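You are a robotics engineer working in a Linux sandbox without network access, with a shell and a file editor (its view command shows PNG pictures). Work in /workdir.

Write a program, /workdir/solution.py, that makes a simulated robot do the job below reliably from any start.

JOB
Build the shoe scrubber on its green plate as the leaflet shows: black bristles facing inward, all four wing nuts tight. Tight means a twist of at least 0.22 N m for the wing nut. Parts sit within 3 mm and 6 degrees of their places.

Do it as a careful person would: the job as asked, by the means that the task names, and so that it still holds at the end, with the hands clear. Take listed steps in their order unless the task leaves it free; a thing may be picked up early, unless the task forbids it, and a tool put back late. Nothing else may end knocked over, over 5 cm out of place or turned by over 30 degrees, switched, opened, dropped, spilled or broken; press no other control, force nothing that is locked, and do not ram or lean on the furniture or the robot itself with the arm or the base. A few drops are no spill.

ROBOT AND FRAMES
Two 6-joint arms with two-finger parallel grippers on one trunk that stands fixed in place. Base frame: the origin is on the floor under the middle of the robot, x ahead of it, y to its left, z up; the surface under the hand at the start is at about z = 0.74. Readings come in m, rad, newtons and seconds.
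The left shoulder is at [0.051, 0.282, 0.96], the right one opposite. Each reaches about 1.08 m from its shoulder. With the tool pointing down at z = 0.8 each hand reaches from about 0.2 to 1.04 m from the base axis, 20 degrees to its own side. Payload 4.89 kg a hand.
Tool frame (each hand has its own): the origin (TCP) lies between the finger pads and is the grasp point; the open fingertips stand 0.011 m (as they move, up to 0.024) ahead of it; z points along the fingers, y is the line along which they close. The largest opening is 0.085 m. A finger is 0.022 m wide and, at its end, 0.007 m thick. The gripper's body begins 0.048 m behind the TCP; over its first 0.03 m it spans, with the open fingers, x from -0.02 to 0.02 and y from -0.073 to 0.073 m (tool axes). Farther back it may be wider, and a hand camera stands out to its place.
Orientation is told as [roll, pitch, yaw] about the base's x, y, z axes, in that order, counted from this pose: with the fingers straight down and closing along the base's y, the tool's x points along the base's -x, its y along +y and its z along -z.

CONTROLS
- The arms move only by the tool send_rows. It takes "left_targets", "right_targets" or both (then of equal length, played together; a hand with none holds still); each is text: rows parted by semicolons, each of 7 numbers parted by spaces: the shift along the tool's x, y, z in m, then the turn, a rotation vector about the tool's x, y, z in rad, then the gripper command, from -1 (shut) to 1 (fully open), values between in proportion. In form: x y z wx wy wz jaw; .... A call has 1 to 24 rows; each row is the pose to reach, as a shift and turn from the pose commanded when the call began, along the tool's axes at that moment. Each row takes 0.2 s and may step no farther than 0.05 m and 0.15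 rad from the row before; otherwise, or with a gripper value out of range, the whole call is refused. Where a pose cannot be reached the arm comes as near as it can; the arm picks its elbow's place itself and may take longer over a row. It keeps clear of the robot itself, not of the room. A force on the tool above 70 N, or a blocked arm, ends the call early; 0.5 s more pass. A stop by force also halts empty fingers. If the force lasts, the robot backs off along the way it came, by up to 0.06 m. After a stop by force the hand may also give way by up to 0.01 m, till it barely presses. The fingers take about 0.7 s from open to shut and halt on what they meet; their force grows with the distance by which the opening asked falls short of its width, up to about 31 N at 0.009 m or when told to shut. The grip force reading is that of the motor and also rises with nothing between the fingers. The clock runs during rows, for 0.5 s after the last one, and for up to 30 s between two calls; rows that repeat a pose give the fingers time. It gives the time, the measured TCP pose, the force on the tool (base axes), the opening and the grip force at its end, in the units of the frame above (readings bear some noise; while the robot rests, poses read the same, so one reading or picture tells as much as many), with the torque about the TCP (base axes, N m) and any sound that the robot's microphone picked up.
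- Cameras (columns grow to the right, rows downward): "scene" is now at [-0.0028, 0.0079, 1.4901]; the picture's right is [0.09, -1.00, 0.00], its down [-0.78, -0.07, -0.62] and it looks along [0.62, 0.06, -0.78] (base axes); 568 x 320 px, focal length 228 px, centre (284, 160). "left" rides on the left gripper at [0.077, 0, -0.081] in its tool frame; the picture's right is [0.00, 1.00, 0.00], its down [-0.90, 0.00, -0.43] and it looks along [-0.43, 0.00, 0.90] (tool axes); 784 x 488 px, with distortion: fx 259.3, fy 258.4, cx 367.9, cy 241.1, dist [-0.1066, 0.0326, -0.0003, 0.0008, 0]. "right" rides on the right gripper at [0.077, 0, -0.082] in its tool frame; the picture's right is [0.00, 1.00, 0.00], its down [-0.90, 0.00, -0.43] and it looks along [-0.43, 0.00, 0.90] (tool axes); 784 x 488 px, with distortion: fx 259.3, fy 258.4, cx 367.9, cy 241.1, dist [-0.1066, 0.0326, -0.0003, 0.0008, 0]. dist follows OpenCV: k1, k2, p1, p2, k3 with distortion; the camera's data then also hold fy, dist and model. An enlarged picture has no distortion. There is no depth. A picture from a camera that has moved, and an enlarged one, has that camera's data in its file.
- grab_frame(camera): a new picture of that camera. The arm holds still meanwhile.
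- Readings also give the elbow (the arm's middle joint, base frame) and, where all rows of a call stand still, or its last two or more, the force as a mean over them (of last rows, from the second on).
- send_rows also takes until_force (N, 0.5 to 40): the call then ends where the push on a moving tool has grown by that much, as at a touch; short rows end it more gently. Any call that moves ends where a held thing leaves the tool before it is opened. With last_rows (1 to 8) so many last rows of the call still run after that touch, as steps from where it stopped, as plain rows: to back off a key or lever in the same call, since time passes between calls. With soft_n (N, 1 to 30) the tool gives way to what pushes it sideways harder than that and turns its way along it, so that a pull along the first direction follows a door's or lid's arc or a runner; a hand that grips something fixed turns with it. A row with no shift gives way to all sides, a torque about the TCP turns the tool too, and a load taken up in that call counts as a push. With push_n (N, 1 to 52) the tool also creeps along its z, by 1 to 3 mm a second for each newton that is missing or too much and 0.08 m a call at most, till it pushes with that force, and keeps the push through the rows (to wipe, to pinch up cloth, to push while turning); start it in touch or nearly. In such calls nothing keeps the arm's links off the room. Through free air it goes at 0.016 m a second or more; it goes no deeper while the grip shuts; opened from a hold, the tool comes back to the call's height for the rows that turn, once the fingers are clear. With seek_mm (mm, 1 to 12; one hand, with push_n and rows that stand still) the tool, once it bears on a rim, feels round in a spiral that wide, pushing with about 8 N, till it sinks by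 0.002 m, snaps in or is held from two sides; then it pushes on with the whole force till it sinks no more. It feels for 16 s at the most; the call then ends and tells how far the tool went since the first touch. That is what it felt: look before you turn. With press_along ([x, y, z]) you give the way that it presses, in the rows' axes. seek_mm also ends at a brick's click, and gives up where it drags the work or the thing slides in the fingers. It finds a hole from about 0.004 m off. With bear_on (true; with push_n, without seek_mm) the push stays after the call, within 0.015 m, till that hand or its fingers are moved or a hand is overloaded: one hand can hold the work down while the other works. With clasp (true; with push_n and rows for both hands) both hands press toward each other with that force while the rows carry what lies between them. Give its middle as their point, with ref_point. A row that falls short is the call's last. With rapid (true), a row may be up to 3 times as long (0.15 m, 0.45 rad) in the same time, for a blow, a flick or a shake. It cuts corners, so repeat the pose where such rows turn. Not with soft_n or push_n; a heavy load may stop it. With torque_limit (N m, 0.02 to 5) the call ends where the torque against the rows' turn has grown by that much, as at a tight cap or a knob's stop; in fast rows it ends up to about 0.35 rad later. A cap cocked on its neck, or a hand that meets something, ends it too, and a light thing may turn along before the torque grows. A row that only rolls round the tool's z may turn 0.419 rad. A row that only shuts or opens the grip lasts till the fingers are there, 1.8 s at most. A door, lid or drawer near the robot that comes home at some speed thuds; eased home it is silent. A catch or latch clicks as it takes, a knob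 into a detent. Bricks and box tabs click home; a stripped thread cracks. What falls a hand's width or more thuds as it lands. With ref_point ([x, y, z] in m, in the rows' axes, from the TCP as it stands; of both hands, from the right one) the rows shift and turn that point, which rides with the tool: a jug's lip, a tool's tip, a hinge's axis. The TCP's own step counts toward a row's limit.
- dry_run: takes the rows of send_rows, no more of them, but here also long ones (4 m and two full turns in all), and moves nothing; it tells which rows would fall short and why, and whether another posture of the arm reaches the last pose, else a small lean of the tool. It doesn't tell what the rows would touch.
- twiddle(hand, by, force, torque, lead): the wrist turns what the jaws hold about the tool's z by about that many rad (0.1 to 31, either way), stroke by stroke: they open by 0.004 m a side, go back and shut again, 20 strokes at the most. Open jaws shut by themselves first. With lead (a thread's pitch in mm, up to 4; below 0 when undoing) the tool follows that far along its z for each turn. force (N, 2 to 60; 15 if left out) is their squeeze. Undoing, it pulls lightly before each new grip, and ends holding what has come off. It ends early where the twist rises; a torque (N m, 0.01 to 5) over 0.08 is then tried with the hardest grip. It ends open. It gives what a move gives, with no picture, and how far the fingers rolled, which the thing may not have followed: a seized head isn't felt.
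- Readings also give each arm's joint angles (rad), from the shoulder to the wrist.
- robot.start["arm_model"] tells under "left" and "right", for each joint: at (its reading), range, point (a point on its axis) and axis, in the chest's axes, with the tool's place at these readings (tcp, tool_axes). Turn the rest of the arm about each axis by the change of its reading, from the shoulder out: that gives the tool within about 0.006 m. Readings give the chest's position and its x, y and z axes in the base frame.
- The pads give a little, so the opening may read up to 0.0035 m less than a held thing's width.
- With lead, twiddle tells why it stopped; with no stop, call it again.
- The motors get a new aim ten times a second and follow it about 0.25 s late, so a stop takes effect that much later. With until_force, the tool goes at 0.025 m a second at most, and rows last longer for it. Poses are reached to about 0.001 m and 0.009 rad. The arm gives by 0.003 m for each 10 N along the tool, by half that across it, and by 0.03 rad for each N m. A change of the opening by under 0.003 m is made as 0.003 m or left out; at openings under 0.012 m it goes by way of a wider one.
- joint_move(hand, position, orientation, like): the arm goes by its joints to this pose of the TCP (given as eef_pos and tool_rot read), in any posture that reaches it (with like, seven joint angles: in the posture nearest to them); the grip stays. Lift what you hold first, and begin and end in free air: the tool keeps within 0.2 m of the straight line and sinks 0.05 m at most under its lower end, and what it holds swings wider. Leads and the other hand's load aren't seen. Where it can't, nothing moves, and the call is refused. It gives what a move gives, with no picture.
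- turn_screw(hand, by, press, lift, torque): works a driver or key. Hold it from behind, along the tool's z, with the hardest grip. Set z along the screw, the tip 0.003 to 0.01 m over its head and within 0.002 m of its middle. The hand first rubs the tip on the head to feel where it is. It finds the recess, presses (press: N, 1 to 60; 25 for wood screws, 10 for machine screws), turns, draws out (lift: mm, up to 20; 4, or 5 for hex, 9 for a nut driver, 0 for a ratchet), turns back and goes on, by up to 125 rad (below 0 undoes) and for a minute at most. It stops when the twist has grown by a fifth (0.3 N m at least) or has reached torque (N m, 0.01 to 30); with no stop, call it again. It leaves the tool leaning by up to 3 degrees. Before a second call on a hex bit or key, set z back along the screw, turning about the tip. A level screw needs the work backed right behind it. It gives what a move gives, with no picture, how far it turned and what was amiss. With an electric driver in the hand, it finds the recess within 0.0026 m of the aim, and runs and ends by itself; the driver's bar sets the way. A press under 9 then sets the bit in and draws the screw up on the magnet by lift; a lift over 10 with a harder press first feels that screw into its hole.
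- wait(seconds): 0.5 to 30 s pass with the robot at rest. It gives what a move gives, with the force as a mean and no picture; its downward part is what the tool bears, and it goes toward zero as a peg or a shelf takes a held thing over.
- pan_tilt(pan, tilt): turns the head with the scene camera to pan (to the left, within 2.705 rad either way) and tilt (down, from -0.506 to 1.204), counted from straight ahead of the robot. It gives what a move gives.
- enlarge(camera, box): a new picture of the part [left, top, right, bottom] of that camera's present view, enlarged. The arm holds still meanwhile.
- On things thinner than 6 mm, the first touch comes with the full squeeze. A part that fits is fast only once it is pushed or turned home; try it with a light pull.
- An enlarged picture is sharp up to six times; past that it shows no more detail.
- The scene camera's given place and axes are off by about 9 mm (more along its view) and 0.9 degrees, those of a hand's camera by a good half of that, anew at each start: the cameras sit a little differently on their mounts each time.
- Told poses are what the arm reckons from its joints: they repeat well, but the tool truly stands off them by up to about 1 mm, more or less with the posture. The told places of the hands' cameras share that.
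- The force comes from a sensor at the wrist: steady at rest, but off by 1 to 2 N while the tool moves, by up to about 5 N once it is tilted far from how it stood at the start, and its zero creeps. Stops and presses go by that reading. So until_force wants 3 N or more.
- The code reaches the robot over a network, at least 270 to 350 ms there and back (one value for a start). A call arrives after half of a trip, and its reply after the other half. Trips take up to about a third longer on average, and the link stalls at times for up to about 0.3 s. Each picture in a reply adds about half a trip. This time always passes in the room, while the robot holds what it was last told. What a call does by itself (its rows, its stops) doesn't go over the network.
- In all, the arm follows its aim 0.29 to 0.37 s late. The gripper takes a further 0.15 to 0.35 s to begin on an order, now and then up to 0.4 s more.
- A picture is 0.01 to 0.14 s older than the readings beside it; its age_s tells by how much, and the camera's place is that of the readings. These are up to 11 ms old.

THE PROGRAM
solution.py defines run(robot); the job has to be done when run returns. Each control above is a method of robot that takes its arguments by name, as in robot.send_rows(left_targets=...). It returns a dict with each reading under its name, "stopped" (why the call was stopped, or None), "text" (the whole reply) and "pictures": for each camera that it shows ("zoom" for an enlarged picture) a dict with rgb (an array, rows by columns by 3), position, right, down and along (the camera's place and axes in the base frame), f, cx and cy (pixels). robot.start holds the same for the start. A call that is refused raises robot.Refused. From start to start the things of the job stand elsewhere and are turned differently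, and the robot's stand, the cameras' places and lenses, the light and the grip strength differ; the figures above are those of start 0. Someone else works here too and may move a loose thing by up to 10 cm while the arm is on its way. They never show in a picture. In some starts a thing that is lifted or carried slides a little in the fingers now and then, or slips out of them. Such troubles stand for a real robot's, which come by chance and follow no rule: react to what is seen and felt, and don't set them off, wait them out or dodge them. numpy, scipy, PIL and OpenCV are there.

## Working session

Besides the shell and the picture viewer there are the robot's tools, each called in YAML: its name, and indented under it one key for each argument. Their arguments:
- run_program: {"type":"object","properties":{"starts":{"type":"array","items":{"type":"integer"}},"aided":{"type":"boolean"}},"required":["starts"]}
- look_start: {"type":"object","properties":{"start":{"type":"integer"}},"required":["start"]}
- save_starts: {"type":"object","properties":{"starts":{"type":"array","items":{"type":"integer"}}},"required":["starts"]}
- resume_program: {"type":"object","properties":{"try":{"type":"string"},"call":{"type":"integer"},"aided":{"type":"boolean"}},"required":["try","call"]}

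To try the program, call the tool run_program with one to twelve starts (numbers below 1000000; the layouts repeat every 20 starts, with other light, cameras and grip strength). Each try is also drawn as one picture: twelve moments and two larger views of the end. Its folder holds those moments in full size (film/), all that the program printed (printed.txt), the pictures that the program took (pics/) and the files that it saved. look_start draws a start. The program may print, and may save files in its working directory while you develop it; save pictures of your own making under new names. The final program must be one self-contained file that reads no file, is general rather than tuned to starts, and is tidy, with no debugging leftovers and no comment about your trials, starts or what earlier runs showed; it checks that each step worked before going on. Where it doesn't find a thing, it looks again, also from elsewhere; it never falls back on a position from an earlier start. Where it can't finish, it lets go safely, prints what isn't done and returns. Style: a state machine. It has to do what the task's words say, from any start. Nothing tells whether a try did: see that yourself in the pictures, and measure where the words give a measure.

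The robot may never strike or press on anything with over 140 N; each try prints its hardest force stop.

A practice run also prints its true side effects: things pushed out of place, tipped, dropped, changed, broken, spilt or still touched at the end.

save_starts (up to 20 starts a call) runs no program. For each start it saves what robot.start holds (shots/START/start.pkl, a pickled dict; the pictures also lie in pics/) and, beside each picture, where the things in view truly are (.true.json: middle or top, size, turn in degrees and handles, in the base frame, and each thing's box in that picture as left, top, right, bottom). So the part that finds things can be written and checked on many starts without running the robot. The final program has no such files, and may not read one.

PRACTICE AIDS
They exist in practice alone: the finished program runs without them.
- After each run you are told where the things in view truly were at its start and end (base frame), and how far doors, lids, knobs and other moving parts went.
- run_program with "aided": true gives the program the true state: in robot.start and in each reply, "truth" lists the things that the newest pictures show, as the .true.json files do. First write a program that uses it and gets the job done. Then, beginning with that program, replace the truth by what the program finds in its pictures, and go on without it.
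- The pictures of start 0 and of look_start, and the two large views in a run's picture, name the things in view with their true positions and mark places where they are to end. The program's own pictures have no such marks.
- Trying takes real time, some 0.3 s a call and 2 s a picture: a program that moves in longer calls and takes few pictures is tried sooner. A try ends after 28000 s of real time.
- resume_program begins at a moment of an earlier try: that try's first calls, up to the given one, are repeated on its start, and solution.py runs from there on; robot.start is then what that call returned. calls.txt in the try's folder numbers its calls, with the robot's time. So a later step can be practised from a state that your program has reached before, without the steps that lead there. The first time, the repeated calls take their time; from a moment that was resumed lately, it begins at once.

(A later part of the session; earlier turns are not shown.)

```bash
cd /workdir/dev; cat p2_vision.py
```

```text
# ---------------------------------------------------------------- pictures

# Bounds of log(red / green), log(blue / green) and log(green), each counted from the table's.
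COLOURS = {
    'brass': ((0.05, 0.55), (-3.0, -0.6), (-2.0, 1.0)),
    'wood': ((0.24, 0.48), (-0.6, -0.28), (-1.7, 0.5)),
    'red': ((0.3, 1.5), (-0.45, 0.1), (-3.5, -0.7)),
    'black': ((-0.11, 0.2), (-0.24, 0.15), (-3.5, -0.6)),
    'board': ((0.1, 0.24), (-0.38, -0.13), (-0.9, 0.7)),
    'green': ((-1.0, -0.12), (-0.5, -0.1), (-1.6, 0.3)),
    'steel': ((-0.3, 0.16), (-0.23, 0.08), (-1.1, 1.0)),
    'paper': ((0.035, 0.17), (-0.17, 0.0), (0.1, 1.2)),
    'table': ((-0.06, 0.035), (-0.035, 0.06), (-0.9, 0.5)),
}


def told_pose(picture):
    u, _, v = np.linalg.svd(np.array([picture['right'], picture['down'], picture['along']]).T)
    return frame(u @ v, picture['position'])


class Camera:
    """A camera with what calibration finds: fix mends its mount, bias the frame that its place is told in."""

    def __init__(self, robot, name):
        self.robot, self.name = robot, name
        self.lens = robot.start['pictures'][name]
        self.fix, self.bias = np.eye(4), np.eye(4)
        self.table_colour = None

    def pixels(self, pose, points):
        """Where points lie in the camera's plain, distorted picture."""
        local = apply(inverse(pose), points)
        flat = local[:, :2] / np.maximum(local[:, 2:], 0.02)
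        squared = np.minimum(np.sum(flat ** 2, 1, keepdims=True), 4)
        k1, k2 = self.lens.get('dist', (0, 0))[:2]
        flat = flat * (1 + k1 * squared + k2 * squared ** 2)
        return flat * (self.lens['f'], self.lens.get('fy', self.lens['f'])) + (self.lens['cx'], self.lens['cy'])

    def enlarge(self, pose, points, margin):
        size = np.array(self.lens['rgb'].shape[1::-1], float)
        padded = (np.reshape(points, (-1, 1, 3)) + margin * np.vstack([np.eye(3), -np.eye(3)])).reshape(-1, 3)
        pixels = np.clip(self.pixels(pose @ self.fix, padded), 0, size)
        low, high = pixels.min(0), pixels.max(0)
        half = size / 2 * max(np.max((high - low) / size), 1 / 6)
        middle = np.clip((low + high) / 2, half, size - half)
        area = [int(round(v)) for v in (*(middle - half), *(middle + half))]
        return Shot(self.robot.enlarge(camera=self.name, box=area)['pictures']['zoom'], self)

    def learn_table(self, shot, plate):
        """Takes the table's colour from the bare stretch in front of the plate."""
        pixels = shot.project(plate[:3, 3] + grid(np.linspace(-0.27, -0.16, 20), np.linspace(-0.12, 0.12, 30), [0]))
        if shot.holds(pixels).sum() < 50:
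            raise Trouble('the table in front of the plate is out of view')
        self.table_colour = np.median(sample(shot.rgb, pixels[None, shot.holds(pixels)])[0], 0)


class Shot:
    """An undistorted picture with the pose of its camera."""

    def __init__(self, picture, camera):
        self.rgb = np.float32(picture['rgb'])
        self.size = np.array(self.rgb.shape[1::-1])
        self.camera, self.told = camera, told_pose(picture)
        self.f, self.centre = picture['f'], np.array([picture['cx'], picture['cy']]) - 0.5
        self.screens = []

    @property
    def pose(self):
        return self.camera.bias @ self.told @ self.camera.fix

    def project(self, points):
        pose = self.pose
        local = (points - pose[:3, 3]) @ pose[:3, :3]
        return self.f * local[..., :2] / np.maximum(local[..., 2:], 1e-3) + self.centre

    def on_level(self, pixels, z):
        """The points at height z that these pixels show."""
        pose = self.pose
        rays = np.c_[(pixels - self.centre) / self.f, np.ones(len(pixels))] @ pose[:3, :3].T
        return pose[:3, 3] + rays * ((z - pose[2, 3]) / np.minimum(rays[:, 2:], -1e-3))

    def pixel_size(self, point):
        return np.linalg.norm(point - self.told[:3, 3], axis=-1) / self.f

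    @property
    def table_pixel(self):
        return (self.told[2, 3] - TABLE) / self.f

    @cached_property
    def tones(self):
        return np.log(cv2.GaussianBlur(self.rgb, (0, 0), 0.8) + 20)

    @cached_property
    def grain(self):
        """The least step in tone that counts as an edge."""
        steps = np.linalg.norm(self.tones[::3, 2:] - self.tones[::3, :-2], axis=2)
        return max(0.04, 3.5 * np.median(steps))

    @cached_property
    def masks(self):
        """For each material, where the picture has its colour."""
        red, green, blue = np.log((cv2.GaussianBlur(self.rgb, (0, 0), 1.0) + 8)
                                  / (self.camera.table_colour + 8)).transpose(2, 0, 1)
        hues = np.dstack([red - green, blue - green, green])
        table = cv2.inRange(hues, *np.transpose(COLOURS['table'])) > 0
        if table.mean() > 0.05:
            hues[..., 2] -= np.percentile(green[table], 70)
        masks = {name: cv2.inRange(hues, *np.transpose(bounds)) // 255 for name, bounds in COLOURS.items()}
        near_brass = cv2.distanceTransform(1 - masks['brass'], cv2.DIST_L2, 3) < 0.01 / self.table_pixel
        masks['brass'] |= near_brass & ((self.rgb[..., :2].min(2) > 238) | (hues[..., 1] < -0.5))
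        return masks

    @cached_property
    def ridges(self):
        """For eight directions, how near each pixel is to an edge that faces that way."""
        dx, dy = (np.int16(250 * cv2.Sobel(self.tones, cv2.CV_32F, *order)) for order in ((1, 0), (0, 1)))
        edges = cv2.Canny(dx, dy, 350 * self.grain, 700 * self.grain, L2gradient=True) > 0
        dx, dy = np.float32(dx), np.float32(dy)
        facing = np.arctan2(np.sum(2 * dx * dy, 2), np.sum(dx ** 2 - dy ** 2, 2))
        slack = max(2.0, 1.2 * MM / self.table_pixel)
        away = [cv2.distanceTransform(np.uint8(~edges | (np.cos(facing - k * PI / 4) < 0.75)), cv2.DIST_L2, 3)
                for k in range(8)]
        return np.exp(-np.square(np.minimum(away, 50) / slack))

    def holds(self, pixels, border=3):
        return np.all((pixels >= border) & (pixels < self.size - 1 - border), -1)

    def sees(self, points, screens=()):
        """Which points are in the picture and not behind the hand or the given things."""
        seen = self.holds(self.project(points))
        for shape, pose in (*self.screens, *screens):
            back = inverse(pose)
            seen[seen] = ~shape.hides(apply(back, points[seen]), apply(back, self.pose[:3, 3]))
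        return seen


def sample(image, pixels):
    pixels = np.float32(pixels)
    return cv2.remap(image, pixels[..., 0], pixels[..., 1], cv2.INTER_LINEAR, borderMode=cv2.BORDER_REPLICATE)


def green_patch(shot, z):
    """Middle, sides and turn of the largest green area, taken to lie at height z."""
    red, green, blue = cv2.GaussianBlur(shot.rgb, (0, 0), 1.5).transpose(2, 0, 1) + 4
    mask = np.uint8((green > 1.25 * red) & (green > 1.08 * blue))
    outlines = cv2.findContours(cv2.morphologyEx(mask, cv2.MORPH_OPEN, np.ones((3, 3))),
                                cv2.RETR_EXTERNAL, cv2.CHAIN_APPROX_NONE)[0]
    if not outlines:
        return None
    points = shot.on_level(max(outlines, key=cv2.contourArea)[:, 0], z)
    middle, sides, angle = cv2.minAreaRect(np.float32(points[:, :2]))
    return np.array(middle), np.array(sides), np.radians(angle)


def disc_response(shot, centre, radius, reach, step):
    """How much like a bright level disc the places round the centre look."""
    count = round((reach + 2 * radius) / step)
    axis = np.arange(-count, count + 1) * step
    points = centre + np.stack([*np.meshgrid(axis, axis), np.zeros((len(axis),) * 2)], -1)
    patch = sample(shot.rgb[..., 0], shot.project(points))
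    inner = axis[np.abs(axis) < 1.7 * radius]
    depth = radius - np.hypot(*np.meshgrid(inner, inner))
    kernel = depth * np.exp(-(depth / max(0.0005, 2 * step)) ** 2)
    kernel = np.where(kernel > 0, kernel / kernel[kernel > 0].sum(), -kernel / kernel[kernel < 0].sum())
    keep = np.abs(axis) <= reach
    return cv2.filter2D(patch, -1, np.float32(kernel))[keep][:, keep], points[keep][:, keep] - centre


MARKS = np.array([(x, y, PIN_TOP) for x, y in PINS] + [(x, y, STUD_TOP) for x, y in STUDS]) * MM
MARK_RADII = [2.8 * MM] * len(PINS) + [3 * MM] * len(STUDS)


def find_marks(shot, plate, reach):
    """Pixels of the tops of pins and studs, as (index, pixel, contrast)."""
    marks = apply(plate, MARKS)
    seen = np.flatnonzero(shot.sees(marks))
    if reach > 0.003:
        seen = seen[seen < len(PINS)]
        if len(seen) < 4:
            return []
        answers = [disc_response(shot, marks[k], MARK_RADII[k], reach, 0.0005) for k in seen]
        total = sum(cv2.dilate(np.sqrt(np.maximum(r, 0)), np.ones((7, 7))) for r, _ in answers)
        total = cv2.blur(total, (7, 7))
        marks = marks + answers[0][1].reshape(-1, 3)[total.argmax()]
    found = []
    for k in seen:
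        response, offsets = disc_response(shot, marks[k], MARK_RADII[k], min(reach, 0.003), 0.0001)
        found.append((k, shot.project(marks[k] + offsets.reshape(-1, 3)[response.argmax()]), response.max()))
    return found


def rough_plate(shot):
    """The plate's pose in one picture of an uncalibrated camera; its pins tell which way it lies."""
    patch = green_patch(shot, TABLE + PLATE_TOP * MM)
    if not patch:
        raise Trouble('the plate is not under the hand')
    poses = [shift(*patch[0], TABLE) @ turn((patch[2] + yaw) * Z) for yaw in (0, PI / 2)]
    return max(poses, key=lambda pose: sum(contrast for _, _, contrast in find_marks(shot, pose, 0.02)))


def calibrate(camera, shots, plate):
    """Finds the camera's true place from views of the plate; returns the plate's pose and the misfit."""
    start, six, misfit = plate, twist(camera.fix), np.inf
    guess = np.zeros(4)

    def plate_at(v):
        return shift(v[:3]) @ start @ turn(v[3] * Z)
    for reach in (0.02, 0.002, 0.001):
        found = [find_marks(shot, plate, reach) for shot in shots]
        if min(map(len, found)) < 4:
            return plate, np.inf

        def residuals(v):
            camera.fix = untwist(v[:6])
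            marks, errors = apply(plate_at(v[6:]), MARKS), [v[:3] / 0.05, v[3:6] / 0.1]
            for shot, hits in zip(shots, found):
                points = marks[[k for k, _, _ in hits]]
                scale = np.linalg.norm(points - shot.told[:3, 3], axis=1, keepdims=True) / shot.f / MM
                errors.append(((shot.project(points) - [pixel for _, pixel, _ in hits]) * scale).ravel())
            return np.concatenate(errors)
        result = least_squares(residuals, np.r_[six, guess], loss='soft_l1', f_scale=0.3, x_scale=MM)
        six, guess = result.x[:6], result.x[6:]
        plate, misfit = plate_at(guess), np.percentile(np.abs(residuals(result.x)[6:]), 80) * MM
    return plate, misfit


# ---------------------------------------------------------------- fitting shapes to pictures

def outline(shape, pose, shot, screens=()):
    """The edge points of a shape that a picture shows, their normals in it, weights, and which run lengthwise."""
    eye, edges = apply(inverse(pose), shot.pose[:3, 3]), shape.edges
    view = unit(eye - edges[:, :3])
    a, b = np.sum(view * edges[:, 6:9], 1), np.sum(view * edges[:, 9:12], 1)
    keep = np.where(edges[:, 12] > 0, a * b < 0, np.maximum(a, b) > 0.03)
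    keep[keep] = shot.sees(apply(pose, edges[keep, :3]), screens)
    keep[keep] = ~shape.hides(edges[keep, :3], eye)
    edges, crease = edges[keep], (np.minimum(a, b) > 0)[keep]
    points = apply(pose, edges[:, :3])
    along = shot.project(points + 0.1 * MM * edges[:, 3:6] @ pose[:3, :3].T) - shot.project(points)
    length = np.linalg.norm(along, axis=1) * shot.pixel_size(points) / (0.1 * MM)
    weights = edges[:, 13] * np.minimum(length, 1) * np.where(crease, 0.6, 1)
    return points, unit(along[:, ::-1] * (1, -1)), weights, np.abs(edges[:, 3]) > 0.99


def nearest_edges(shot, points, normals, reach):
    """How far (m) along the normals the likeliest edges lie, and how clear they are (0 to 1)."""
    size = shot.pixel_size(points)
    spread = np.maximum(reach / size, 1.0)[:, None]
    steps = np.linspace(-2.5, 2.5, int(np.clip(10 * np.median(spread), 11, 61)) | 1)
    line = shot.project(points)[:, None] + (spread * steps)[..., None] * normals[:, None]
    across, beside = normals[:, None], normals[:, None, ::-1] * (1.2, -1.2)
    slope = np.linalg.norm(sum(sample(shot.tones, line + across + k * beside)
                               - sample(shot.tones, line - across + k * beside) for k in (-1, 0, 1)), axis=2) / 3
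    left, middle, right = slope[:, :-2], slope[:, 1:-1], slope[:, 2:]
    clear = (middle >= left) * (middle > right) * np.clip(middle / shot.grain - 0.5, 0, None)
    rows = np.arange(len(points))
    best = np.argmax(np.minimum(clear, 12) ** 0.5 * np.exp(-steps[1:-1] ** 2 / 2), 1)
    left, middle, right = left[rows, best], middle[rows, best], right[rows, best]
    fine = np.clip((right - left) / np.maximum(4 * middle - 2 * left - 2 * right, 1e-6), -0.5, 0.5)
    return (steps[best + 1] + fine * (steps[1] - steps[0])) * spread[:, 0] * size, np.minimum(clear[rows, best], 1)


def fit(shape, pose, shots, doubt, axes=None, screens=(), reaches=(2.5, 2, 1.5, 1, 0.7, 0.5, 0.4)):
    """Moves a shape till its edges lie on those in the pictures, which may disagree a little.

    doubt gives the six expected errors of the pose along and about the axes (level ones if left out).
    Returns the pose and the share of the visible edges that the pictures bear out.
    """
    axes = shift(apply(pose, shape.middle)) if axes is None else axes
    local, back, share = inverse(axes) @ pose, inverse(axes), 0.0
    slack = [0.002 * np.linalg.norm(axes[:3, 3] - shot.told[:3, 3]) * (len(shots) > 1) + 1e-6 for shot in shots]
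    prior = np.diag(1 / np.square(np.r_[doubt, np.repeat(slack, 3)]))
    state = np.zeros(len(prior))
    for reach in np.array(reaches) * MM:
        normal, pull, met, shown = prior.copy(), -prior @ state, np.zeros(2), np.zeros(2)
        for k, shot in enumerate(shots):
            own = np.r_[0:6, 6 + 3 * k:9 + 3 * k]
            points, normals, weights, lengthwise = outline(shape, shift(state[own[6:]]) @ pose, shot, screens)
            if len(points) < 5:
                continue
            errors, clear = nearest_edges(shot, points, normals, reach)
            ways, rays, along = normals @ shot.pose[:3, :2].T, points - shot.pose[:3, 3], shot.pose[:3, 2]
            ways = unit(ways - np.outer(np.sum(ways * rays, 1) / (rays @ along), along))
            turned = ways @ axes[:3, :3]
            rates = np.c_[turned, np.cross(apply(back, points) - state[:3], turned), ways]
            noise = np.maximum(reach, 0.8 * shot.pixel_size(points))
            trust = weights * clear / (1 + (errors / noise) ** 2) ** 2 / noise ** 2 / 4
            normal[np.ix_(own, own)] += rates.T @ (rates * trust[:, None])
            pull[own] += rates.T @ (errors * trust)
            met += np.bincount(lengthwise, weights * clear * (np.abs(errors) < 1.8 * noise), 2)
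            shown += np.bincount(lengthwise, weights, 2)
        state += np.linalg.solve(normal, pull)
        pose = axes @ untwist(state[:6]) @ local
        share = min(met.sum() / (shown.sum() + 1), met[0] / (shown[0] + 1) + 0.1)
    return pose, share


def surface(shape, pose, shot, screens=()):
    """The points of a shape's faces that a picture shows, with their materials."""
    eye, faces = apply(inverse(pose), shot.pose[:3, 3]), shape.faces
    keep = np.sum(unit(eye - faces[:, :3]) * faces[:, 3:], 1) > 0.3
    keep[keep] = ~shape.hides(faces[keep, :3], eye)
    keep[keep] = shot.sees(apply(pose, faces[keep, :3]), screens)
    return apply(pose, faces[keep, :3]), shape.colours[keep]


def look_up(shot, image, points, *layer):
    """The image's values where the points appear; nothing outside the picture."""
    pixels = shot.project(points)
    columns, rows = np.moveaxis(np.clip(pixels + 0.5, 0, shot.size - 1).astype(int), -1, 0)
    return image[(*layer, rows, columns)] * shot.holds(pixels, 0)


def likeness(shape, pose, shots, screens=()):
    """The share of a shape's visible surface that has the right colour, and the number of points tried."""
    right = tried = 0
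    for shot in shots:
        points, colours = surface(shape, pose, shot, screens)
        right += sum(look_up(shot, shot.masks[name], points[colours == name]).sum() for name in set(colours))
        tried += len(points)
    return right / max(tried, 1), tried


def search(shape, poses, shifts, shot, count):
    """The best few of the poses, each at its best shift, by edges and colours in one picture."""
    found = []
    for pose in poses:
        points, normals, weights, _ = outline(shape, pose, shot)
        faces, colours = surface(shape, pose, shot)
        if weights.sum() < 10 or len(faces) < 5:
            continue
        some = np.searchsorted(np.cumsum(weights), (np.arange(110) + 0.5) / 110 * weights.sum())
        facing = np.round(np.arctan2(normals[some, 1], normals[some, 0]) * 8 / PI).astype(int) % 8
        score = look_up(shot, shot.ridges, points[some] + shifts[:, None], facing).mean(1)
        faces, colours = faces[::len(faces) // 50 + 1], colours[::len(faces) // 50 + 1]
        tint = sum(look_up(shot, shot.masks[name], faces[colours == name] + shifts[:, None]).sum(1)
                   for name in set(colours)) / len(faces)
        score *= tint
        found.append((score.max(), shift(shifts[score.argmax()]) @ pose))
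    return sorted(found, key=lambda pair: -pair[0])[:count]
```

```bash
cd /workdir/dev; cat p2b_find.py p3_arm.py
```

```text
# ---------------------------------------------------------------- finding things

class Thing:
    def __init__(self, kind, pose):
        self.kind, self.shape, self.pose = kind, SHAPES[kind], pose

    @property
    def middle(self):
        return apply(self.pose, self.shape.middle)

    @property
    def corners(self):
        return apply(self.pose, self.shape.corners)


def screens_of(things, but=None):
    return [(thing.shape, thing.pose) for thing in things if thing is not but and thing.kind != 'tray']


def top_of(things, places):
    """The height of the table or of the highest of the things at each place."""
    tops = np.full(len(places), TABLE)
    for thing in things:
        for prism in thing.shape.prisms:
            corners = apply(thing.pose, np.vstack([prism.low, prism.high]))[:, :2]
            near = np.all((places[:, :2] > corners.min(0)) & (places[:, :2] < corners.max(0)), 1)
            enter, leave = prism.span(apply(inverse(thing.pose), places[near] * (1, 1, 0)), thing.pose[2:3, :3])
            tops[near] = np.maximum(tops[near], np.where(enter < leave, leave, 0))
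    return tops


# The ways a part can lie, as turns from upright.
RESTS = {
    'red brush': [turn(a * PI / 2 * X) for a in range(4)],
    'side brush': [turn(a * PI / 2 * X) for a in range(4)],
    'scraper bar': [turn(a * X) for a in (0, 1.83, -1.83)],
    'sleeve': [turn(a * PI / 2 * X) for a in range(2)],
    'wing nut': [turn(a * X) for a in (0, PI / 2, 2.15, PI)],
}
TELLTALES = {'side brush': 'black', 'red brush': 'red', 'wing nut': 'brass', 'sleeve': 'black'}
SMALL = ('sleeve', 'wing nut')


def resting(kind, rotation, place, level):
    """The pose of a thing, turned so, that touches a level with its middle over the place."""
    shape = SHAPES[kind]
    pose = rotation @ shift(-shape.middle)
    return shift(*place[:2], level - apply(pose, shape.corners)[:, 2].min()) @ pose


def rested(kind, pose):
    """The same pose, levelled where it is within the pictures' error of a way to rest."""
    middle = SHAPES[kind].middle
    if kind == 'sleeve':
        pose = pose @ about(middle, PI * X * (pose[2, 2] < 0))
        pose = pose @ turn(-np.arctan2(pose[2, 0], pose[2, 1]) * Z * (pose[2, 2] < 0.9))
    for rest in RESTS[kind]:
        for up in (rest[2, :3], rest[2, :3] * (1, -1, 1)):
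            if up @ pose[2, :3] > np.cos(0.035 if kind == 'scraper bar' else 0.06):
                return pose @ about(middle, np.cross(up, pose[2, :3]))
    return pose


def covered(shot, screens, grow):
    """The pixels that the hand and the known things take up."""
    mask = np.zeros(shot.rgb.shape[:2], np.uint8)
    for shape, pose in (*shot.screens, *screens):
        for prism in shape.prisms:
            pixels = np.clip(shot.project(apply(pose, np.vstack([prism.low, prism.high]))), -9000, 9000)
            cv2.fillConvexPoly(mask, cv2.convexHull(np.int32(pixels + 0.5)), 1)
    return cv2.dilate(mask, np.ones((2 * grow + 1,) * 2, np.uint8)) > 0


def blobs(kind, shot, known):
    """Where unexplained patches of a kind's colour lie: place, direction and room for search."""
    shape, ground = SHAPES[kind], [thing for thing in known if thing.kind == 'tray']
    size = shot.table_pixel
    mask = shot.masks[TELLTALES[kind]] & ~covered(shot, screens_of(known), round(2.5 * MM / size))
    width = round((2 if kind == 'wing nut' else 7) * MM / size) | 1
    mask = cv2.morphologyEx(mask, cv2.MORPH_CLOSE, np.ones((5, 5)))
    mask = cv2.morphologyEx(mask, cv2.MORPH_OPEN, np.ones((width, width)))
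    least, most = {'wing nut': (80, 3000), 'sleeve': (120, 4000)}.get(kind, (1400, 20000))
    count, labels, stats, _ = cv2.connectedComponentsWithStats(mask)
    for k in range(1, count):
        if least < stats[k, 4] * (size / MM) ** 2 < most:
            pixels = np.argwhere(labels == k)[:, ::-1]
            level = top_of(ground, shot.on_level(pixels.mean(0)[None], TABLE + 0.01))[0]
            points = shot.on_level(pixels, level + min(shape.middle[2], 0.02))
            spreads, axes = np.linalg.eigh(np.cov(points[:, :2].T))
            yield points.mean(0), np.arctan2(axes[1, 1], axes[0, 1]), np.sqrt(12 * spreads[::-1])


def streaks(shot, known):
    """Long straight edges beside grey that no known thing explains, told as blobs tells its patches."""
    busy = covered(shot, screens_of(known), 3)
    for tray in (thing for thing in known if thing.kind == 'tray'):
        rim = np.int32(shot.project(apply(tray.pose, tray.shape.prisms[0].high)))
        busy |= cv2.polylines(np.zeros(busy.shape, np.uint8), [np.clip(rim, -9000, 9000)], True, 1, 7) > 0
    grey = np.uint8(np.clip(128 + 250 * (shot.tones[..., 2] - np.median(shot.tones[..., 2])) / 2, 0, 255))
    lines = cv2.createLineSegmentDetector().detect(grey)[0]
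    plain = cv2.dilate(shot.masks['steel'] & ~shot.masks['table'], np.ones((5, 5)))
    for ends in () if lines is None else lines.reshape(-1, 2, 2):
        a, b = shot.on_level(ends, TABLE + 0.012)
        along = np.linspace(a, b, 20)
        if (0.04 < np.linalg.norm(b - a) < 0.225 and look_up(shot, busy, along).mean() < 0.4
                and look_up(shot, plain, along).mean() > 0.5):
            yield (a + b) / 2, np.arctan2(*(b - a)[1::-1]), np.array([np.linalg.norm(b - a), 0])


def settle(kind, pose, shots, screens, doubt=(0.004,) * 3 + (0.1,) * 3):
    """Fits a thing from a rough pose; returns its pose and how well the pictures bear it out (0 to 1)."""
    pose, share = fit(SHAPES[kind], pose, shots, doubt, screens=screens)
    return pose, share * likeness(SHAPES[kind], pose, shots, screens)[0]


def identify(kind, clue, shots, known):
    """The likeliest pose of a thing of this kind at a clue, and how well the pictures bear it out."""
    place, way, (length, breadth) = clue
    shape, screens = SHAPES[kind], screens_of(known)
    if kind in SMALL:
        yaws = np.arange(0, PI if kind == 'sleeve' else 2 * PI, PI / 12)
        reach = [np.arange(-r, r, 0.0015) for r in (max(0.009, v / 2 - 0.005) for v in (length, breadth))]
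    else:
        yaws = way + (np.array([0, -0.025, 0.025]) if kind == 'scraper bar' else
                      np.array([0, -0.05, 0.05, -0.1, 0.1]) if length > 2.2 * breadth else np.arange(0, PI, 0.06))
        along = (0.23 - length) / 2 if kind == 'scraper bar' else 0.012 + abs(length - 0.135) / 2
        reach = [np.arange(-along, along, 0.0025), np.arange(-0.027, 0.027, 0.0015)]
    shifts = apply(turn(way * Z), grid(*reach, [0]))
    ends = place + np.outer([-1, 1], [np.cos(way), np.sin(way), 0]) * shape.radius
    shots = [shot for shot in shots if shot.sees(np.linspace(*ends, 5)).sum() > 1]
    if not shots:
        return None, 0
    best = max(shots, key=lambda shot: shot.sees(np.linspace(*ends, 9)).sum()
               - np.linalg.norm((place - shot.told[:3, 3])[:2]))
    levels, counts = np.unique(top_of(known, place + shifts).round(3), return_counts=True)
    levels = levels[np.argsort(-counts)[:2]]
    poses = [resting(kind, turn(yaw * Z) @ rest, place, level) for level in levels
             for k, rest in enumerate(RESTS[kind]) for yaw in (yaws[:1] if (kind, k) == ('sleeve', 0) else yaws)]
    tries = [settle(kind, pose, shots, screens) for score, pose in search(shape, poses, shifts, best, 4) if score > 0.2]
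    return max(tries, key=lambda pair: pair[1], default=(None, 0))


def examine(thing, shots, known):
    """A roughly known thing's pose from close views, and how well they bear it out."""
    kind, middle = thing.kind, thing.shape.middle
    size = {'scraper bar': (0.21, 0), 'sleeve': (0, 0), 'wing nut': (0, 0)}.get(kind, (0.135, 0))
    tries = [settle(kind, thing.pose @ about(middle, roll * X), shots, screens_of(known)) for roll in (0, 0.17, -0.17)]
    tries.append(identify(kind, (thing.middle, np.arctan2(*thing.pose[1::-1, 0]), size), shots, known))
    tries = [(rested(kind, pose), quality) for pose, quality in tries if quality > 0]
    return max(tries, key=lambda pair: pair[1] + 0.04 * (pair[0][2, 2] > 0.9999), default=(thing.pose, 0))


MAP_X, MAP_Y = np.arange(0.1, 1.3, 0.004), np.arange(-0.8, 0.85, 0.004)


def top_view(shots, colours, level):
    """For each colour, a map of the level: 1 where the sharpest pictures show it, nan where none looks."""
    places, votes, total = grid(MAP_X, MAP_Y, [level]), 0, 0
    for shot in shots:
        weight = look_up(shot, ~covered(shot, (), 4), places) / shot.table_pixel ** 2
        votes = votes + weight * np.array([look_up(shot, shot.masks[name], places) for name in colours])
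        total = total + weight
    return (votes / np.where(total > 0, total, np.nan)).reshape(len(colours), len(MAP_X), -1)


def find_boards(kind, shots, screens=()):
    """The plates or trays that the pictures show as large patches of their colour."""
    shape, found = SHAPES[kind], []
    mask = np.uint8(top_view(shots, [shape.prisms[0].colour], TABLE + 0.009)[0] > 0.45)
    mask = cv2.morphologyEx(cv2.morphologyEx(mask, cv2.MORPH_OPEN, np.ones((2, 2))), cv2.MORPH_CLOSE, np.ones((7, 7)))
    for contour in cv2.findContours(mask, cv2.RETR_EXTERNAL, cv2.CHAIN_APPROX_SIMPLE)[0]:
        middle, sides, angle = cv2.minAreaRect(np.float32([(MAP_X[i], MAP_Y[j]) for j, i in contour[:, 0]]))
        if min(sides) < 0.18 or max(sides) > 0.36:
            continue
        tries = []
        for yaw, size in ((np.radians(angle), sides), (np.radians(angle + 90), sides[::-1])):
            if kind == 'plate' or abs(np.cos(yaw)) > 0.7:
                rough = shift(*middle, TABLE) @ turn(((yaw + PI / 2) % PI - PI / 2) * Z)
                excess = np.array(size) / 2 - shape.corners.max(0)[:2]
                tries += [fit(shape, rough @ shift(corner), shots, (0.01, 0.01, 2e-4, 1e-3, 1e-3, 0.05),
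                              screens=screens, reaches=(8, 6, 4, 2.5, 1.5, 1, 0.7))
                          for corner in grid(*[(-v, v) if abs(v) > 0.005 else (0,) for v in excess], [0])]
        pose, share = max(tries, key=lambda pair: pair[1])
        if share > 0.35:
            found.append(Thing(kind, pose))
    return found


def overlaps(thing, others):
    """Whether a thing would take up the same room as one of the others."""
    points = apply(thing.pose, thing.shape.faces[:, :3])
    return any(other.shape.contains(apply(inverse(other.pose), points), 0.002).mean() > 0.25 for other in others
               if other.kind != 'tray' and np.linalg.norm(other.middle - thing.middle) < other.shape.radius + 0.02)


def find(kind, shots, known, allowed, most):
    """Up to so many further things of a kind, in places that are allowed."""
    found, tried = [], []
    for _ in range(3):
        clues = [clue for shot in shots for clue in (streaks(shot, known + found) if kind == 'scraper bar'
                                                     else blobs(kind, shot, known + found)) if allowed(clue[0])]
        guesses = []
        for clue in sorted(clues, key=lambda clue: -clue[2][0]):
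            if (any(np.linalg.norm(clue[0] - place) < 0.006 for place in tried)
                    or any(thing.shape.contains(apply(inverse(thing.pose), [clue[0]]), 0.012)[0]
                           for quality, thing in guesses if quality > 0.7)):
                continue
            tried.append(clue[0])
            pose, quality = identify(kind, clue, shots, known + found)
            if quality > 0.55:
                guesses.append((quality, Thing(kind, rested(kind, pose))))
        for quality, thing in sorted(guesses, key=lambda pair: -pair[0]):
            if len(found) < most and not overlaps(thing, known + found):
                thing.quality = quality
                found.append(thing)
        if not guesses or len(found) == most:
            break
    return found


# ---------------------------------------------------------------- arms

FULL_OPENING = 0.0852
LINK_RADII = np.array([0.055, 0.055, 0.055, 0.045, 0.045, 0.07])


class Arm:
    """One arm with its gripper and camera."""

    def __init__(self, robot, name):
        self.robot, self.name = robot, name
        self.side = 1 if name == 'left' else -1
        self.reading = robot.start
        self.camera = Camera(robot, name)
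        self.aim, self.opening = self.pose, FULL_OPENING
        self.held = self.grip = self.in_hand = None
        self.park = shift(0.28, 0.41 * self.side, 1.1) @ DOWN
        self.mount = inverse(self.pose) @ told_pose(robot.start['pictures'][name])
        self.measure_links(robot.start['arm_model'][name], robot.start['chest position'])

    def measure_links(self, model, chest):
        point, axis = np.array(model['point']), np.array(model['axis'])
        wrist = point[5] + axis[5] * ((point[6] - point[5]) @ axis[5])
        self.base = point[0] + chest
        self.upper = np.linalg.norm(np.cross(point[3] - point[1], axis[1]))
        self.fore = np.linalg.norm(np.cross(point[4] - point[3], axis[1]))
        self.knuckle = abs((wrist - point[4]) @ axis[5])
        self.offset = (wrist - point[0]) @ axis[1]
        self.tool = np.linalg.norm(model['tcp'] - wrist)
        self.limits = np.array(model['range'])[[0, 1, 3, 4, 5, 6]]

    @property
    def pose(self):
        tilt = Rotation.from_euler('xyz', self.reading[self.name + '_tool_rot']).as_matrix()
        return self.camera.bias @ frame(tilt, self.reading[self.name + '_eef_pos']) @ DOWN

    @property
    def width(self):
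        return self.reading[self.name + '_width']

    @property
    def force(self):
        return np.array(self.reading[self.name + '_ft_force'])

    @property
    def torque(self):
        return np.array(self.reading[self.name + '_torque'])

    def solve(self, poses):
        """Joint angles for a stack of poses, their room to the limits, and points along the arm."""
        place, tool_x, tool_z = poses[:, :3, 3], poses[:, :3, 0], poses[:, :3, 2]
        wrist = place - self.tool * tool_z
        out = wrist - self.base
        away = np.maximum(np.hypot(out[:, 0], out[:, 1]), abs(self.offset) + 1e-6)
        heading = np.arctan2(out[:, 1], out[:, 0]) - np.arcsin(self.offset / away)
        ahead = np.c_[np.cos(heading), np.sin(heading), np.zeros(len(poses))]
        across = np.cross(Z, ahead)
        link = unit(np.cross(tool_z, across))
        end = out - self.knuckle * link
        far, high = np.sum(end * ahead, 1), end[:, 2]
        cosine = (far ** 2 + high ** 2 - self.upper ** 2 - self.fore ** 2) / (2 * self.upper * self.fore)
        elbow = np.arccos(np.clip(cosine, -1, 1))
        shoulder = np.arctan2(far, high) - np.arctan2(self.fore * np.sin(elbow),
                                                      self.upper + self.fore * np.cos(elbow))
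        pitch = shoulder + elbow + PI / 2 - np.arctan2(np.sum(link * ahead, 1), link[:, 2])
        swing = PI / 2 + np.arcsin(np.clip(self.side * np.sum(tool_z * across, 1), -1, 1))
        roll = -self.side * np.arctan2(np.sum(np.cross(-link, tool_x) * tool_z, 1), np.sum(-link * tool_x, 1))
        joints = np.c_[-self.side * heading, shoulder, elbow, pitch, swing, roll]
        room = np.minimum(joints - self.limits[:, 0], self.limits[:, 1] - joints)
        room[:, 2] = np.minimum(elbow - 0.25, self.limits[2, 1] - elbow)
        room[:, 4] = 1.25 - np.abs(swing - PI / 2)
        first = wrist - self.knuckle * link
        bend = self.base + self.upper * (np.sin(shoulder)[:, None] * ahead + np.cos(shoulder)[:, None] * Z)
        second = first - self.offset * across
        points = np.stack([wrist, first, second, (3 * second + bend) / 4, (second + bend) / 2, bend], 1)
        return joints, room.min(1), points

    def attitude(self, joints):
        """The tool's rotation at these joint angles."""
        pan, shoulder, elbow, pitch, swing, roll = joints
        return (turn(-self.side * pan * Z) @ turn((shoulder + elbow - pitch) * Y)
                @ turn(self.side * (swing - PI / 2) * X) @ DOWN @ turn(-self.side * roll * Z))[:3, :3]

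    def between(self, start, goal, step=0.035):
        """Poses along a straight line; the wrist turns the way that its joints allow."""
        first, last = self.solve(np.array([start, goal]))[0]
        way = goal[:3, 3] - start[:3, 3]
        swing = np.abs(last - first)[[0, 4, 5]].sum() + abs((last - first) @ [0, 1, 1, -1, 0, 0])
        count = int(max(np.linalg.norm(way) / step, swing / 0.13 if gap(start, goal)[1] > 0.13 else 0)) + 1
        return [frame(self.attitude(first + (last - first) * k), start[:3, 3] + way * k)
                for k in np.arange(1, count) / count] + [goal]

    def rows(self, poses, openings):
        back, rows = inverse(self.aim), [np.zeros(7)]
        for pose, opening in zip(poses, openings):
            row = np.r_[twist(back @ pose), 2 * opening / FULL_OPENING - 1]
            if row[3:6] @ rows[-1][3:6] < -4:
                row[3:6] -= 2 * PI * unit(row[3:6])
            rows.append(row)
        return '; '.join(' '.join('%.5f' % v for v in row) for row in rows[1:])

    def send(self, poses, openings=None, **options):
        """Plays the poses; returns why the robot stopped early, or None."""
        openings = [self.opening] * len(poses) if openings is None else openings
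        for k in range(0, len(poses), 24):
            rows = self.rows(poses[k:k + 24], openings[k:k + 24])
            self.reading = self.robot.send_rows(**{self.name + '_targets': rows}, **options)
            self.aim, self.opening = poses[k:k + 24][-1], openings[k:k + 24][-1]
            miss = twist(inverse(self.aim) @ self.pose)
            if self.reading['stopped'] or np.linalg.norm(miss[:3]) > 0.006 or np.linalg.norm(miss[3:]) > 0.04:
                self.aim = self.pose
                return self.reading['stopped'] or 'the arm fell short'
            self.aim = self.aim @ untwist(0.4 * miss)       # a stop leaves the commanded pose a little unsure
        return None

    def follow(self, poses):
        """Goes through poses that should all be in free air."""
        stop = self.send(poses)
        if stop:
            raise Trouble(stop)

    def line(self, goal):
        self.follow(self.between(self.aim, goal))

    def feel(self, *goals, force=4):
        """Creeps through the goals; tells whether the hand met something first."""
        poses = [pose for a, b in zip((self.aim, *goals), goals) for pose in self.between(a, b, 0.005)]
        return self.send(poses, until_force=force) is not None

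    def set_jaws(self, opening):
        self.send([self.aim], [min(opening, FULL_OPENING)])

    def shoot(self, points, margin=0.006):
        """An enlarged picture that takes in these points; the fingers and what they hold screen part of it."""
        shot = self.camera.enlarge(self.pose @ self.mount, points, margin)
        shot.screens = [(gripper_outline(round(self.width / MM)), self.pose)]
        shot.screens += [(self.held.shape, self.pose @ self.in_hand)] if self.held else []
        return shot

    def viewpoint(self, target, distance, rotation, lean):
        """The tool pose whose camera sees the target clear of the fingers, from this distance."""
        way = rotation[:3, :3] @ (-np.sin(lean), 0, np.cos(lean))
        return frame(rotation[:3, :3], target - distance * way - rotation[:3, :3] @ self.mount[:3, 3])
```

```bash
cd /workdir/dev; cat p4_plan.py p4b_bench.py
```

```text
# ---------------------------------------------------------------- room to move

def run_of(flags, axis, inside):
    """The ends of the stretch round a point of the axis in which the flags are mostly set."""
    gaps = axis[np.convolve(~flags, np.ones(3), 'same') > 2]
    return max(gaps[gaps < inside], default=axis[0]) + 0.006, min(gaps[gaps > inside], default=axis[-1]) - 0.006


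class Room:
    """The table's edges, the walls on its left and behind it, and the leaflet that leans back under a shelf."""

    def __init__(self, shots, plate):
        x, y = plate[:2, 3]
        table, paper, board, green = np.nan_to_num(top_view(shots, ('table', 'paper', 'board', 'green'), TABLE))
        near, aside = np.abs(MAP_X - x + 0.12) < 0.14, np.abs(MAP_Y - y)
        self.right, self.left = run_of(table[near].mean(0) > 0.2, MAP_Y, y)
        self.front = run_of((table + green)[:, aside < 0.15].mean(1) > 0.3, MAP_X, x - 0.2)[0]
        self.back = run_of(table[:, (aside > 0.33) & (aside < 0.53)].mean(1) > 0.15, MAP_X, x)[1]
        self.foot = run_of(paper[:, aside < 0.12].mean(1) < 0.3, MAP_X, x)[1]
        self.leaflet = run_of(table[np.abs(MAP_X - self.foot - 0.025) < 0.015].mean(0) < 0.5, MAP_Y, y)
        if self.left - self.right < 0.8 or self.back - self.front < 0.5 or self.foot > self.back:
            raise Trouble('the table and the leaflet are not made out')

    def holds(self, place):
        """Whether a part can lie here."""
        x, y = place[:2]
        return (self.front + 0.01 < x < self.back - 0.03 and self.right + 0.01 < y < self.left - 0.02
                and (x < self.foot or not self.leaflet[0] < y < self.leaflet[1]))

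    def clears(self, points, radius):
        """Whether balls round the points (along the last but one axis) all keep off walls, shelf and leaflet."""
        x, y, z = np.moveaxis(points, -1, 0)
        beside = (y + radius < self.leaflet[0]) | (y - radius > self.leaflet[1]) | (z - radius > TABLE + 0.28)
        return np.all((y + radius < self.left - 0.005) & (x + radius < self.back)
                      & ((z + radius < TABLE + 0.6) | (x + radius < self.foot))
                      & (beside | (x + 1.2 * radius < self.foot + 0.6 * (z - TABLE))), -1)


class Terrain:
    """The heights of the things on the table, on a millimetre grid, grown sideways by several margins."""
    ORIGIN, SIZE = np.array([0.1, -0.75]), np.array([1150, 1550])
    PRICES = np.array([np.inf, 6, 3, 1.5, 0.5, 0])      # for no room, and for 0, 2, 4, 8 and 16 mm

    def __init__(self, things):
        top = np.full(self.SIZE, TABLE, np.float32)
        for thing in things:
            low, high = (self.cells(ends) for ends in (thing.corners.min(0), thing.corners.max(0) + MM))
            places = grid(*map(np.arange, low, high), [0]) * MM + np.r_[self.ORIGIN + MM / 2, 0]
            patch = top[low[0]:high[0], low[1]:high[1]]
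            patch[:] = np.maximum(patch, top_of([thing], places).reshape(patch.shape))
        self.levels = [top]
        for steps in (1, 1, 2, 4):
            self.levels.append(cv2.dilate(self.levels[-1], cv2.getStructuringElement(cv2.MORPH_ELLIPSE, (5, 5)),
                                          iterations=steps))

    def cells(self, points):
        return np.clip(((points[..., :2] - self.ORIGIN) / MM).astype(int), 0, self.SIZE - 1)

    def headroom(self, points):
        """For each margin, the least height of the points (along the last but one axis) over the things."""
        cells = self.cells(points) @ (self.SIZE[1], 1)
        return np.array([np.min(points[..., 2] - level.ravel()[cells], -1) for level in self.levels])

    def free_radius(self, places, room):
        """How far the places are from things and from the table's edges."""
        away = cv2.distanceTransform(np.uint8(self.levels[0] < TABLE + MM), cv2.DIST_L2, 3) * MM
        cells, x, y = self.cells(places), places[..., 0], places[..., 1]
        return np.min([away[cells[..., 0], cells[..., 1]], x - room.front, room.foot - x,
                       room.left - 0.15 - y, y - room.right], 0)


@lru_cache(maxsize=None)
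def hand_points(opening, width):
    """Points on the fingers, both as they open and as they grip (whole mm), and on the rest of the hand."""
    fingers = [prism.edges(3 * MM)[:, :3] for size in {opening, width} for prism in gripper(size)[0]]
    body = [rows[:, :3] for prism in gripper(opening)[1] for rows in (prism.edges(0.014), prism.faces(0.014))]
    return np.vstack(fingers), np.vstack(body)


def carried(poses, points):
    """The points as each of a stack of poses carries them."""
    return np.float32(points) @ np.float32(poses[:, :3, :3]).transpose(0, 2, 1) + np.float32(poses[:, None, :3, 3])


# ---------------------------------------------------------------- grips and seats

class Grip:
    """A tool pose in a part's frame: the pads meet the part at a point that lies depth behind their tips."""

    def __init__(self, flip, point, width, price=0.0, pitch=0.0, side=np.eye(4), depth=6, aside=0):
        self.width, self.price = width * MM, price + abs(aside) / 20
        self.point = np.array([aside * MM, 0, fingertip(self.width) - depth * MM])
        self.pose = shift(np.array(point) * MM) @ side @ DOWN @ turn(pitch * Y) @ flip @ shift(-self.point)


HALF_TURNS = [np.eye(4), turn(PI * Z)]
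ALL_TURNS = [turn(a * Z) for a in np.arange(24) * PI / 12]
PITCHES = [(flip, a) for flip in HALF_TURNS for a in (0, 0.3, -0.3, 0.55, -0.55)]
ROUND = [(flip, a) for flip in HALF_TURNS for a in np.radians(np.arange(-175, 180, 10))]
GRIPS = {
    'red brush': [Grip(f, (x, 0, 13 + 10 * abs(a)), 32, abs(x) / 15 + 6 * abs(a), a)
                  for x in (0, 25, -25) for f, a in PITCHES],
    'scraper bar': [Grip(f, (x, 0, 20), 4, abs(x) / 50 + 6 * abs(a), a) for x in (0, 25, -25) for f, a in PITCHES],
    'side brush': [Grip(f, (x, 13.4, 14), 52.8, abs(x) / 15 + 6 * abs(a), a) for x in (0, 25, -25) for f, a in PITCHES],
    'sleeve': [Grip(f, (0, 0, 20), 19, 6 * abs(a), a) for f, a in PITCHES[:5]],
    'wing nut': [Grip(np.eye(4), (0, 0, 9), 15.4)],
}
# Grips that only serve to turn a part upright or to get it out of a tight spot.
SPARE_GRIPS = {
    'red brush': [Grip(f, (x, 0, 20), 40, 3 * abs(a), a, turn(PI / 2 * X)) for x in (52, -52) for f, a in PITCHES],
    'scraper bar': [Grip(f, (x, -3, 2), 4, 3 * abs(a), a, turn(PI / 2 * X)) for x in (63, -63) for f, a in PITCHES],
    'side brush': [Grip(f, (x, y, 15), 30, 3 * abs(a), a, turn(b * X))
                   for x in (55, -55) for f, a in PITCHES for y, b in ((0, PI / 2), (6, -PI / 2))],
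    'sleeve': [Grip(f, (0, 0, 18), 19, 0, a, aside=d) for f, a in ROUND[9:27] for d in (0, 5, -5)]
    + [Grip(f, (0, y, 15), 30, 1 + y / 5, 0, turn(-PI / 2 * X)) for f in HALF_TURNS for y in (0, 7)],
    'wing nut': [Grip(f, (0, 0, 15), 38.6, 5 - depth, a, turn(PI / 2 * Z), depth, d)
                 for f, a in ROUND[:36] for depth, d in ((5, 0), (5, 5.5), (5, -5.5), (3, 0), (3, 5), (3, -5))],
}
ALIKE = {       # the turns that leave a part looking the same
    'red brush': HALF_TURNS, 'scraper bar': HALF_TURNS, 'wing nut': HALF_TURNS,
    'side brush': [np.eye(4), about((0, 0, 0.015), PI * Y)],
    'sleeve': [a @ b for a in ALL_TURNS for b in (np.eye(4), about((0, 0, 0.015), PI * Y))],
}


class Seat:
    """A part's place on the plate, and the height of the pins or studs that it goes over."""

    def __init__(self, kind, x, y, z, yaw=0.0, entry=STUD_TOP):
        self.kind, self.pose = kind, shift(np.array([x, y, z]) * MM) @ turn(yaw * Z)
        self.drop = (entry - z) * MM
        self.thing, self.done = None, False

    def poses(self, plate):
        turns = ALL_TURNS if self.kind in SMALL else ALIKE[self.kind]
        return [plate @ self.pose @ same for same in turns]

    def takes(self, thing, plate):
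        """Whether the thing sits here as the leaflet shows."""
        local = [inverse(plate @ self.pose) @ thing.pose @ same for same in ALIKE[self.kind]]
        high = self.drop - 0.002 if self.kind == 'wing nut' else 0.0025
        return thing.kind == self.kind and any(
            np.hypot(*pose[:2, 3]) < 0.003 and -0.003 < pose[2, 3] < high and pose[2, 2] > np.cos(0.1)
            and (self.kind in SMALL or pose[0, 0] > np.cos(0.05)) for pose in local)


def leaflet_steps():
    return [[Seat('red brush', 0, 0, PLATE_TOP, PI / 2, PIN_TOP)],
            [Seat('red brush', x, 0, PLATE_TOP, PI / 2, PIN_TOP) for x in (-50, 50)],
            [Seat('scraper bar', 0, y, COLLAR_TOP) for y in (-83, 83)],
            [Seat('sleeve', x, y, 22) for x, y in STUDS],
            [Seat('side brush', x, 0, 52, np.sign(x) * PI / 2) for x in (-93, 93)],
            [Seat('wing nut', x, y, 82) for x, y in STUDS]]


# ---------------------------------------------------------------- getting about

HAND_BALLS = np.array([(0, 0, -0.01, 0.04), (0, 0, -0.08, 0.07), (0.08, 0, -0.1, 0.03), (0, 0, -0.19, 0.05)])
SLACKS = np.array([20, 14, 10, 7, 5]) * MM      # how much wider than a part the jaws may open
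LEAST_OPENING = 0.013
OVER_ALL = TABLE + (STUD_TOP + 25) * MM      # hand and load pass over everything from this height up


def upward(tool):
    """The way up that lies in the plane of the pads."""
    return unit(Z - tool[2, 1] * tool[:3, 1])


def at_height(pose, least):
    return shift(max(0, least - pose[2, 3]) * Z) @ pose


def load_of(arm):
    """Points on what the hand holds, in the tool's frame."""
    return apply(arm.in_hand, arm.held.shape.corners) if arm.held else np.zeros((0, 3))


def overhead(arm, pose):
    """The pose, raised if need be till hand and load are over all things."""
    size = round(arm.width / MM)
    lowest = apply(pose, np.vstack([*hand_points(size, size), load_of(arm)]))[:, 2].min()
    return shift(max(0, OVER_ALL - lowest) * Z) @ pose


class Bench:
    """What is known of the things on the table, and how the arms get about over them."""

    def __init__(self, arms, room, plate):
        self.arms, self.room, self.plate = arms, room, plate
        self.things = [plate]
        self.mapped = None, None

    def other(self, arm):
        return self.arms[arm is self.arms[0]]

    def terrain(self, but=None):
        things = [thing for thing in self.things if thing is not but]
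        key = [thing.pose.tobytes() for thing in things]
        if key != self.mapped[0]:
            self.mapped = key, Terrain(things)
        return self.mapped[1]

    def ease(self, arm, poses):
        """The joints' room to their limits; none where hand or arm would meet the room, the studs or the other arm."""
        _, ease, links = arm.solve(poses)
        balls = np.concatenate([links, carried(poses, HAND_BALLS[:, :3])], 1)
        other = self.other(arm)
        parked = np.vstack([other.solve(other.park[None])[2][0], apply(other.park, HAND_BALLS[:, :3])])
        over_plate = np.linalg.norm(links[..., :2] - self.plate.pose[:2, 3], axis=2) < 0.22
        free = (self.room.clears(balls, np.r_[LINK_RADII, HAND_BALLS[:, 3]])
                & np.all(links[..., 2] - LINK_RADII > TABLE + np.where(over_plate, 0.11, 0.065), 1)
                & (np.linalg.norm(balls[:, :, None] - parked, axis=3).min((1, 2)) > 0.18))
        return np.where(free, ease, -1)

    def hand_price(self, poses, width, slack, but):
        """The price of how near the fingers and the rest of the hand come to the things."""
        opening = np.clip(width + slack, LEAST_OPENING, FULL_OPENING)
        fingers, body = (self.terrain(but).headroom(carried(poses, points))
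                         for points in hand_points(round(opening / MM), round(width / MM)))
        return (Terrain.PRICES[np.sum(fingers > 0.7 * MM, 0)] + 3 * np.exp(-np.abs(fingers[0]) / 0.002)
                + Terrain.PRICES[[0, 0, 0, 1, 3, 5]][np.sum(body > 0.005, 0)] + 3 * np.exp(-np.abs(body[0]) / 0.008))

    def rate(self, arm, poses, width=FULL_OPENING, but=None):
        """A price for each tool pose: low where arm and hand have room, infinite where they can't go."""
        prices = np.full(len(poses), np.inf)
        kept = np.flatnonzero(poses[:, 2, 2] < -np.cos(1.0))
        if len(kept):
            raised = poses[kept]
            raised[:, 2, 3] = np.maximum(raised[:, 2, 3], TABLE + 0.17)
            ease = np.minimum(self.ease(arm, poses[kept]), self.ease(arm, raised))
            kept, ease = kept[ease > 0.04], ease[ease > 0.04]
        if len(kept):
            poses = poses[kept]
            prices[kept] = (0.3 / ease + 0.2 * np.abs(arm.solve(poses)[0][:, 5]) + 3 * (1 + poses[:, 2, 2])
                            + 5 * np.abs(poses[:, 2, 1]) + 6 * np.maximum(0, -arm.side * poses[:, 1, 3])
                            + self.hand_price(poses, width, SLACKS[-1], but))
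        return prices

    def opening_for(self, pose, width, but=None):
        """The widest opening round a part for which the neighbours leave room."""
        prices = np.array([self.hand_price(pose[None], width, slack, but)[0] for slack in SLACKS])
        best = np.argmin(np.minimum(prices, 99) + 0.035 / SLACKS)
        return np.clip(width + SLACKS[best if np.isfinite(prices[best]) else -1], LEAST_OPENING, FULL_OPENING)

    def crossing(self, arm, stops):
        """Poses over all things from above the first stop to above the last; None if the arm can't take them."""
        def through(poses):
            return np.array([poses[0]] + [pose for a, b in zip(poses, poses[1:]) if sum(gap(a, b)) > 1e-4
                                          for pose in arm.between(a, b)])
        floor = max(overhead(arm, frame(pose[:3, :3]))[2, 3] for pose in through(stops))
        poses = through([at_height(stop, floor) for stop in stops])
        if np.all(self.ease(arm, poses[1:]) > 0) and self.room.clears(carried(poses[1:], load_of(arm)), 0.005).all():
            return list(poses)
        return None

    def travel(self, arm, goal, alone=True):
        """Goes up, across and, by feel, down to the goal; the other arm makes way first."""
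        if alone:
            self.park(self.other(arm))
        start, middle = arm.aim, (self.plate.pose[0, 3] - 0.2, 0.15 * arm.side, TABLE + 0.2)
        for stops in ([], [frame(goal[:3, :3], start[:3, 3])], [frame(start[:3, :3], goal[:3, 3])],
                      [frame(start[:3, :3], middle), frame(goal[:3, :3], middle)]):
            poses = self.crossing(arm, [start, *stops, goal])
            if poses:
                break
        else:
            raise Trouble('there is no free way for the %s arm' % arm.name)
        low = overhead(arm, goal)
        arm.follow(arm.between(start, poses[0]) + poses[1:] + arm.between(poses[-1], low))
        if low[2, 3] > goal[2, 3] + MM and arm.feel(goal, force=6):
            raise Trouble('the %s hand met something on its way down' % arm.name)

    def park(self, arm):
        if gap(arm.pose, arm.park)[0] > 0.02:
            self.travel(arm, arm.park, alone=False)

    def view_from(self, arm, target, distance, rotation, lean):
        """Brings the hand's camera to look at a target, as nearly as asked as the arm can; tells if it could."""
        changes = grid([0, -0.15, -0.3, -0.5, 0.15], [0, 0.15, -0.15, 0.3, -0.3], [0, 0.4, -0.4], [0, 0.05])
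        poses = np.array([arm.viewpoint(target, distance + back, turn((roll, pitch, 0)) @ turn(yaw * Z) @ rotation, lean)
                          for pitch, roll, yaw, back in changes])
        prices = self.rate(arm, poses) + np.abs(changes) @ (12, 14, 6, 40)
        if np.isinf(prices.min()):
            return False
        self.travel(arm, poses[prices.argmin()])
        if not arm.held and arm.opening < FULL_OPENING:
            arm.set_jaws(FULL_OPENING)
        return True

    def free_places(self, count):
        """Bare places in front of the plate, the roomiest and most central first."""
        wanted = self.plate.pose[:3, 3] * (1, 0.7, 1) - 0.23 * X
        places = wanted + grid(np.arange(-0.12, 0.1, 0.02), np.arange(-0.3, 0.31, 0.02), [0])
        merit = (np.minimum(self.terrain().free_radius(places, self.room), 0.125)
                 - 0.15 * np.linalg.norm(places - wanted, axis=1))
        chosen = []
        for _ in range(count):
            chosen.append(places[merit.argmax()])
            merit[np.linalg.norm(places - chosen[-1], axis=1) < 0.05] = -np.inf
        return chosen

    def bare_under(self, shape, poses):
        """For which poses of a part there is bare table under it and round it."""
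        points = carried(poses, shape.edges[::3, :3])
        points[..., 2] = TABLE + MM
        return (self.terrain().headroom(points)[-1] > 0) & (points[..., 0].min(1) > self.room.front + 0.02)
```

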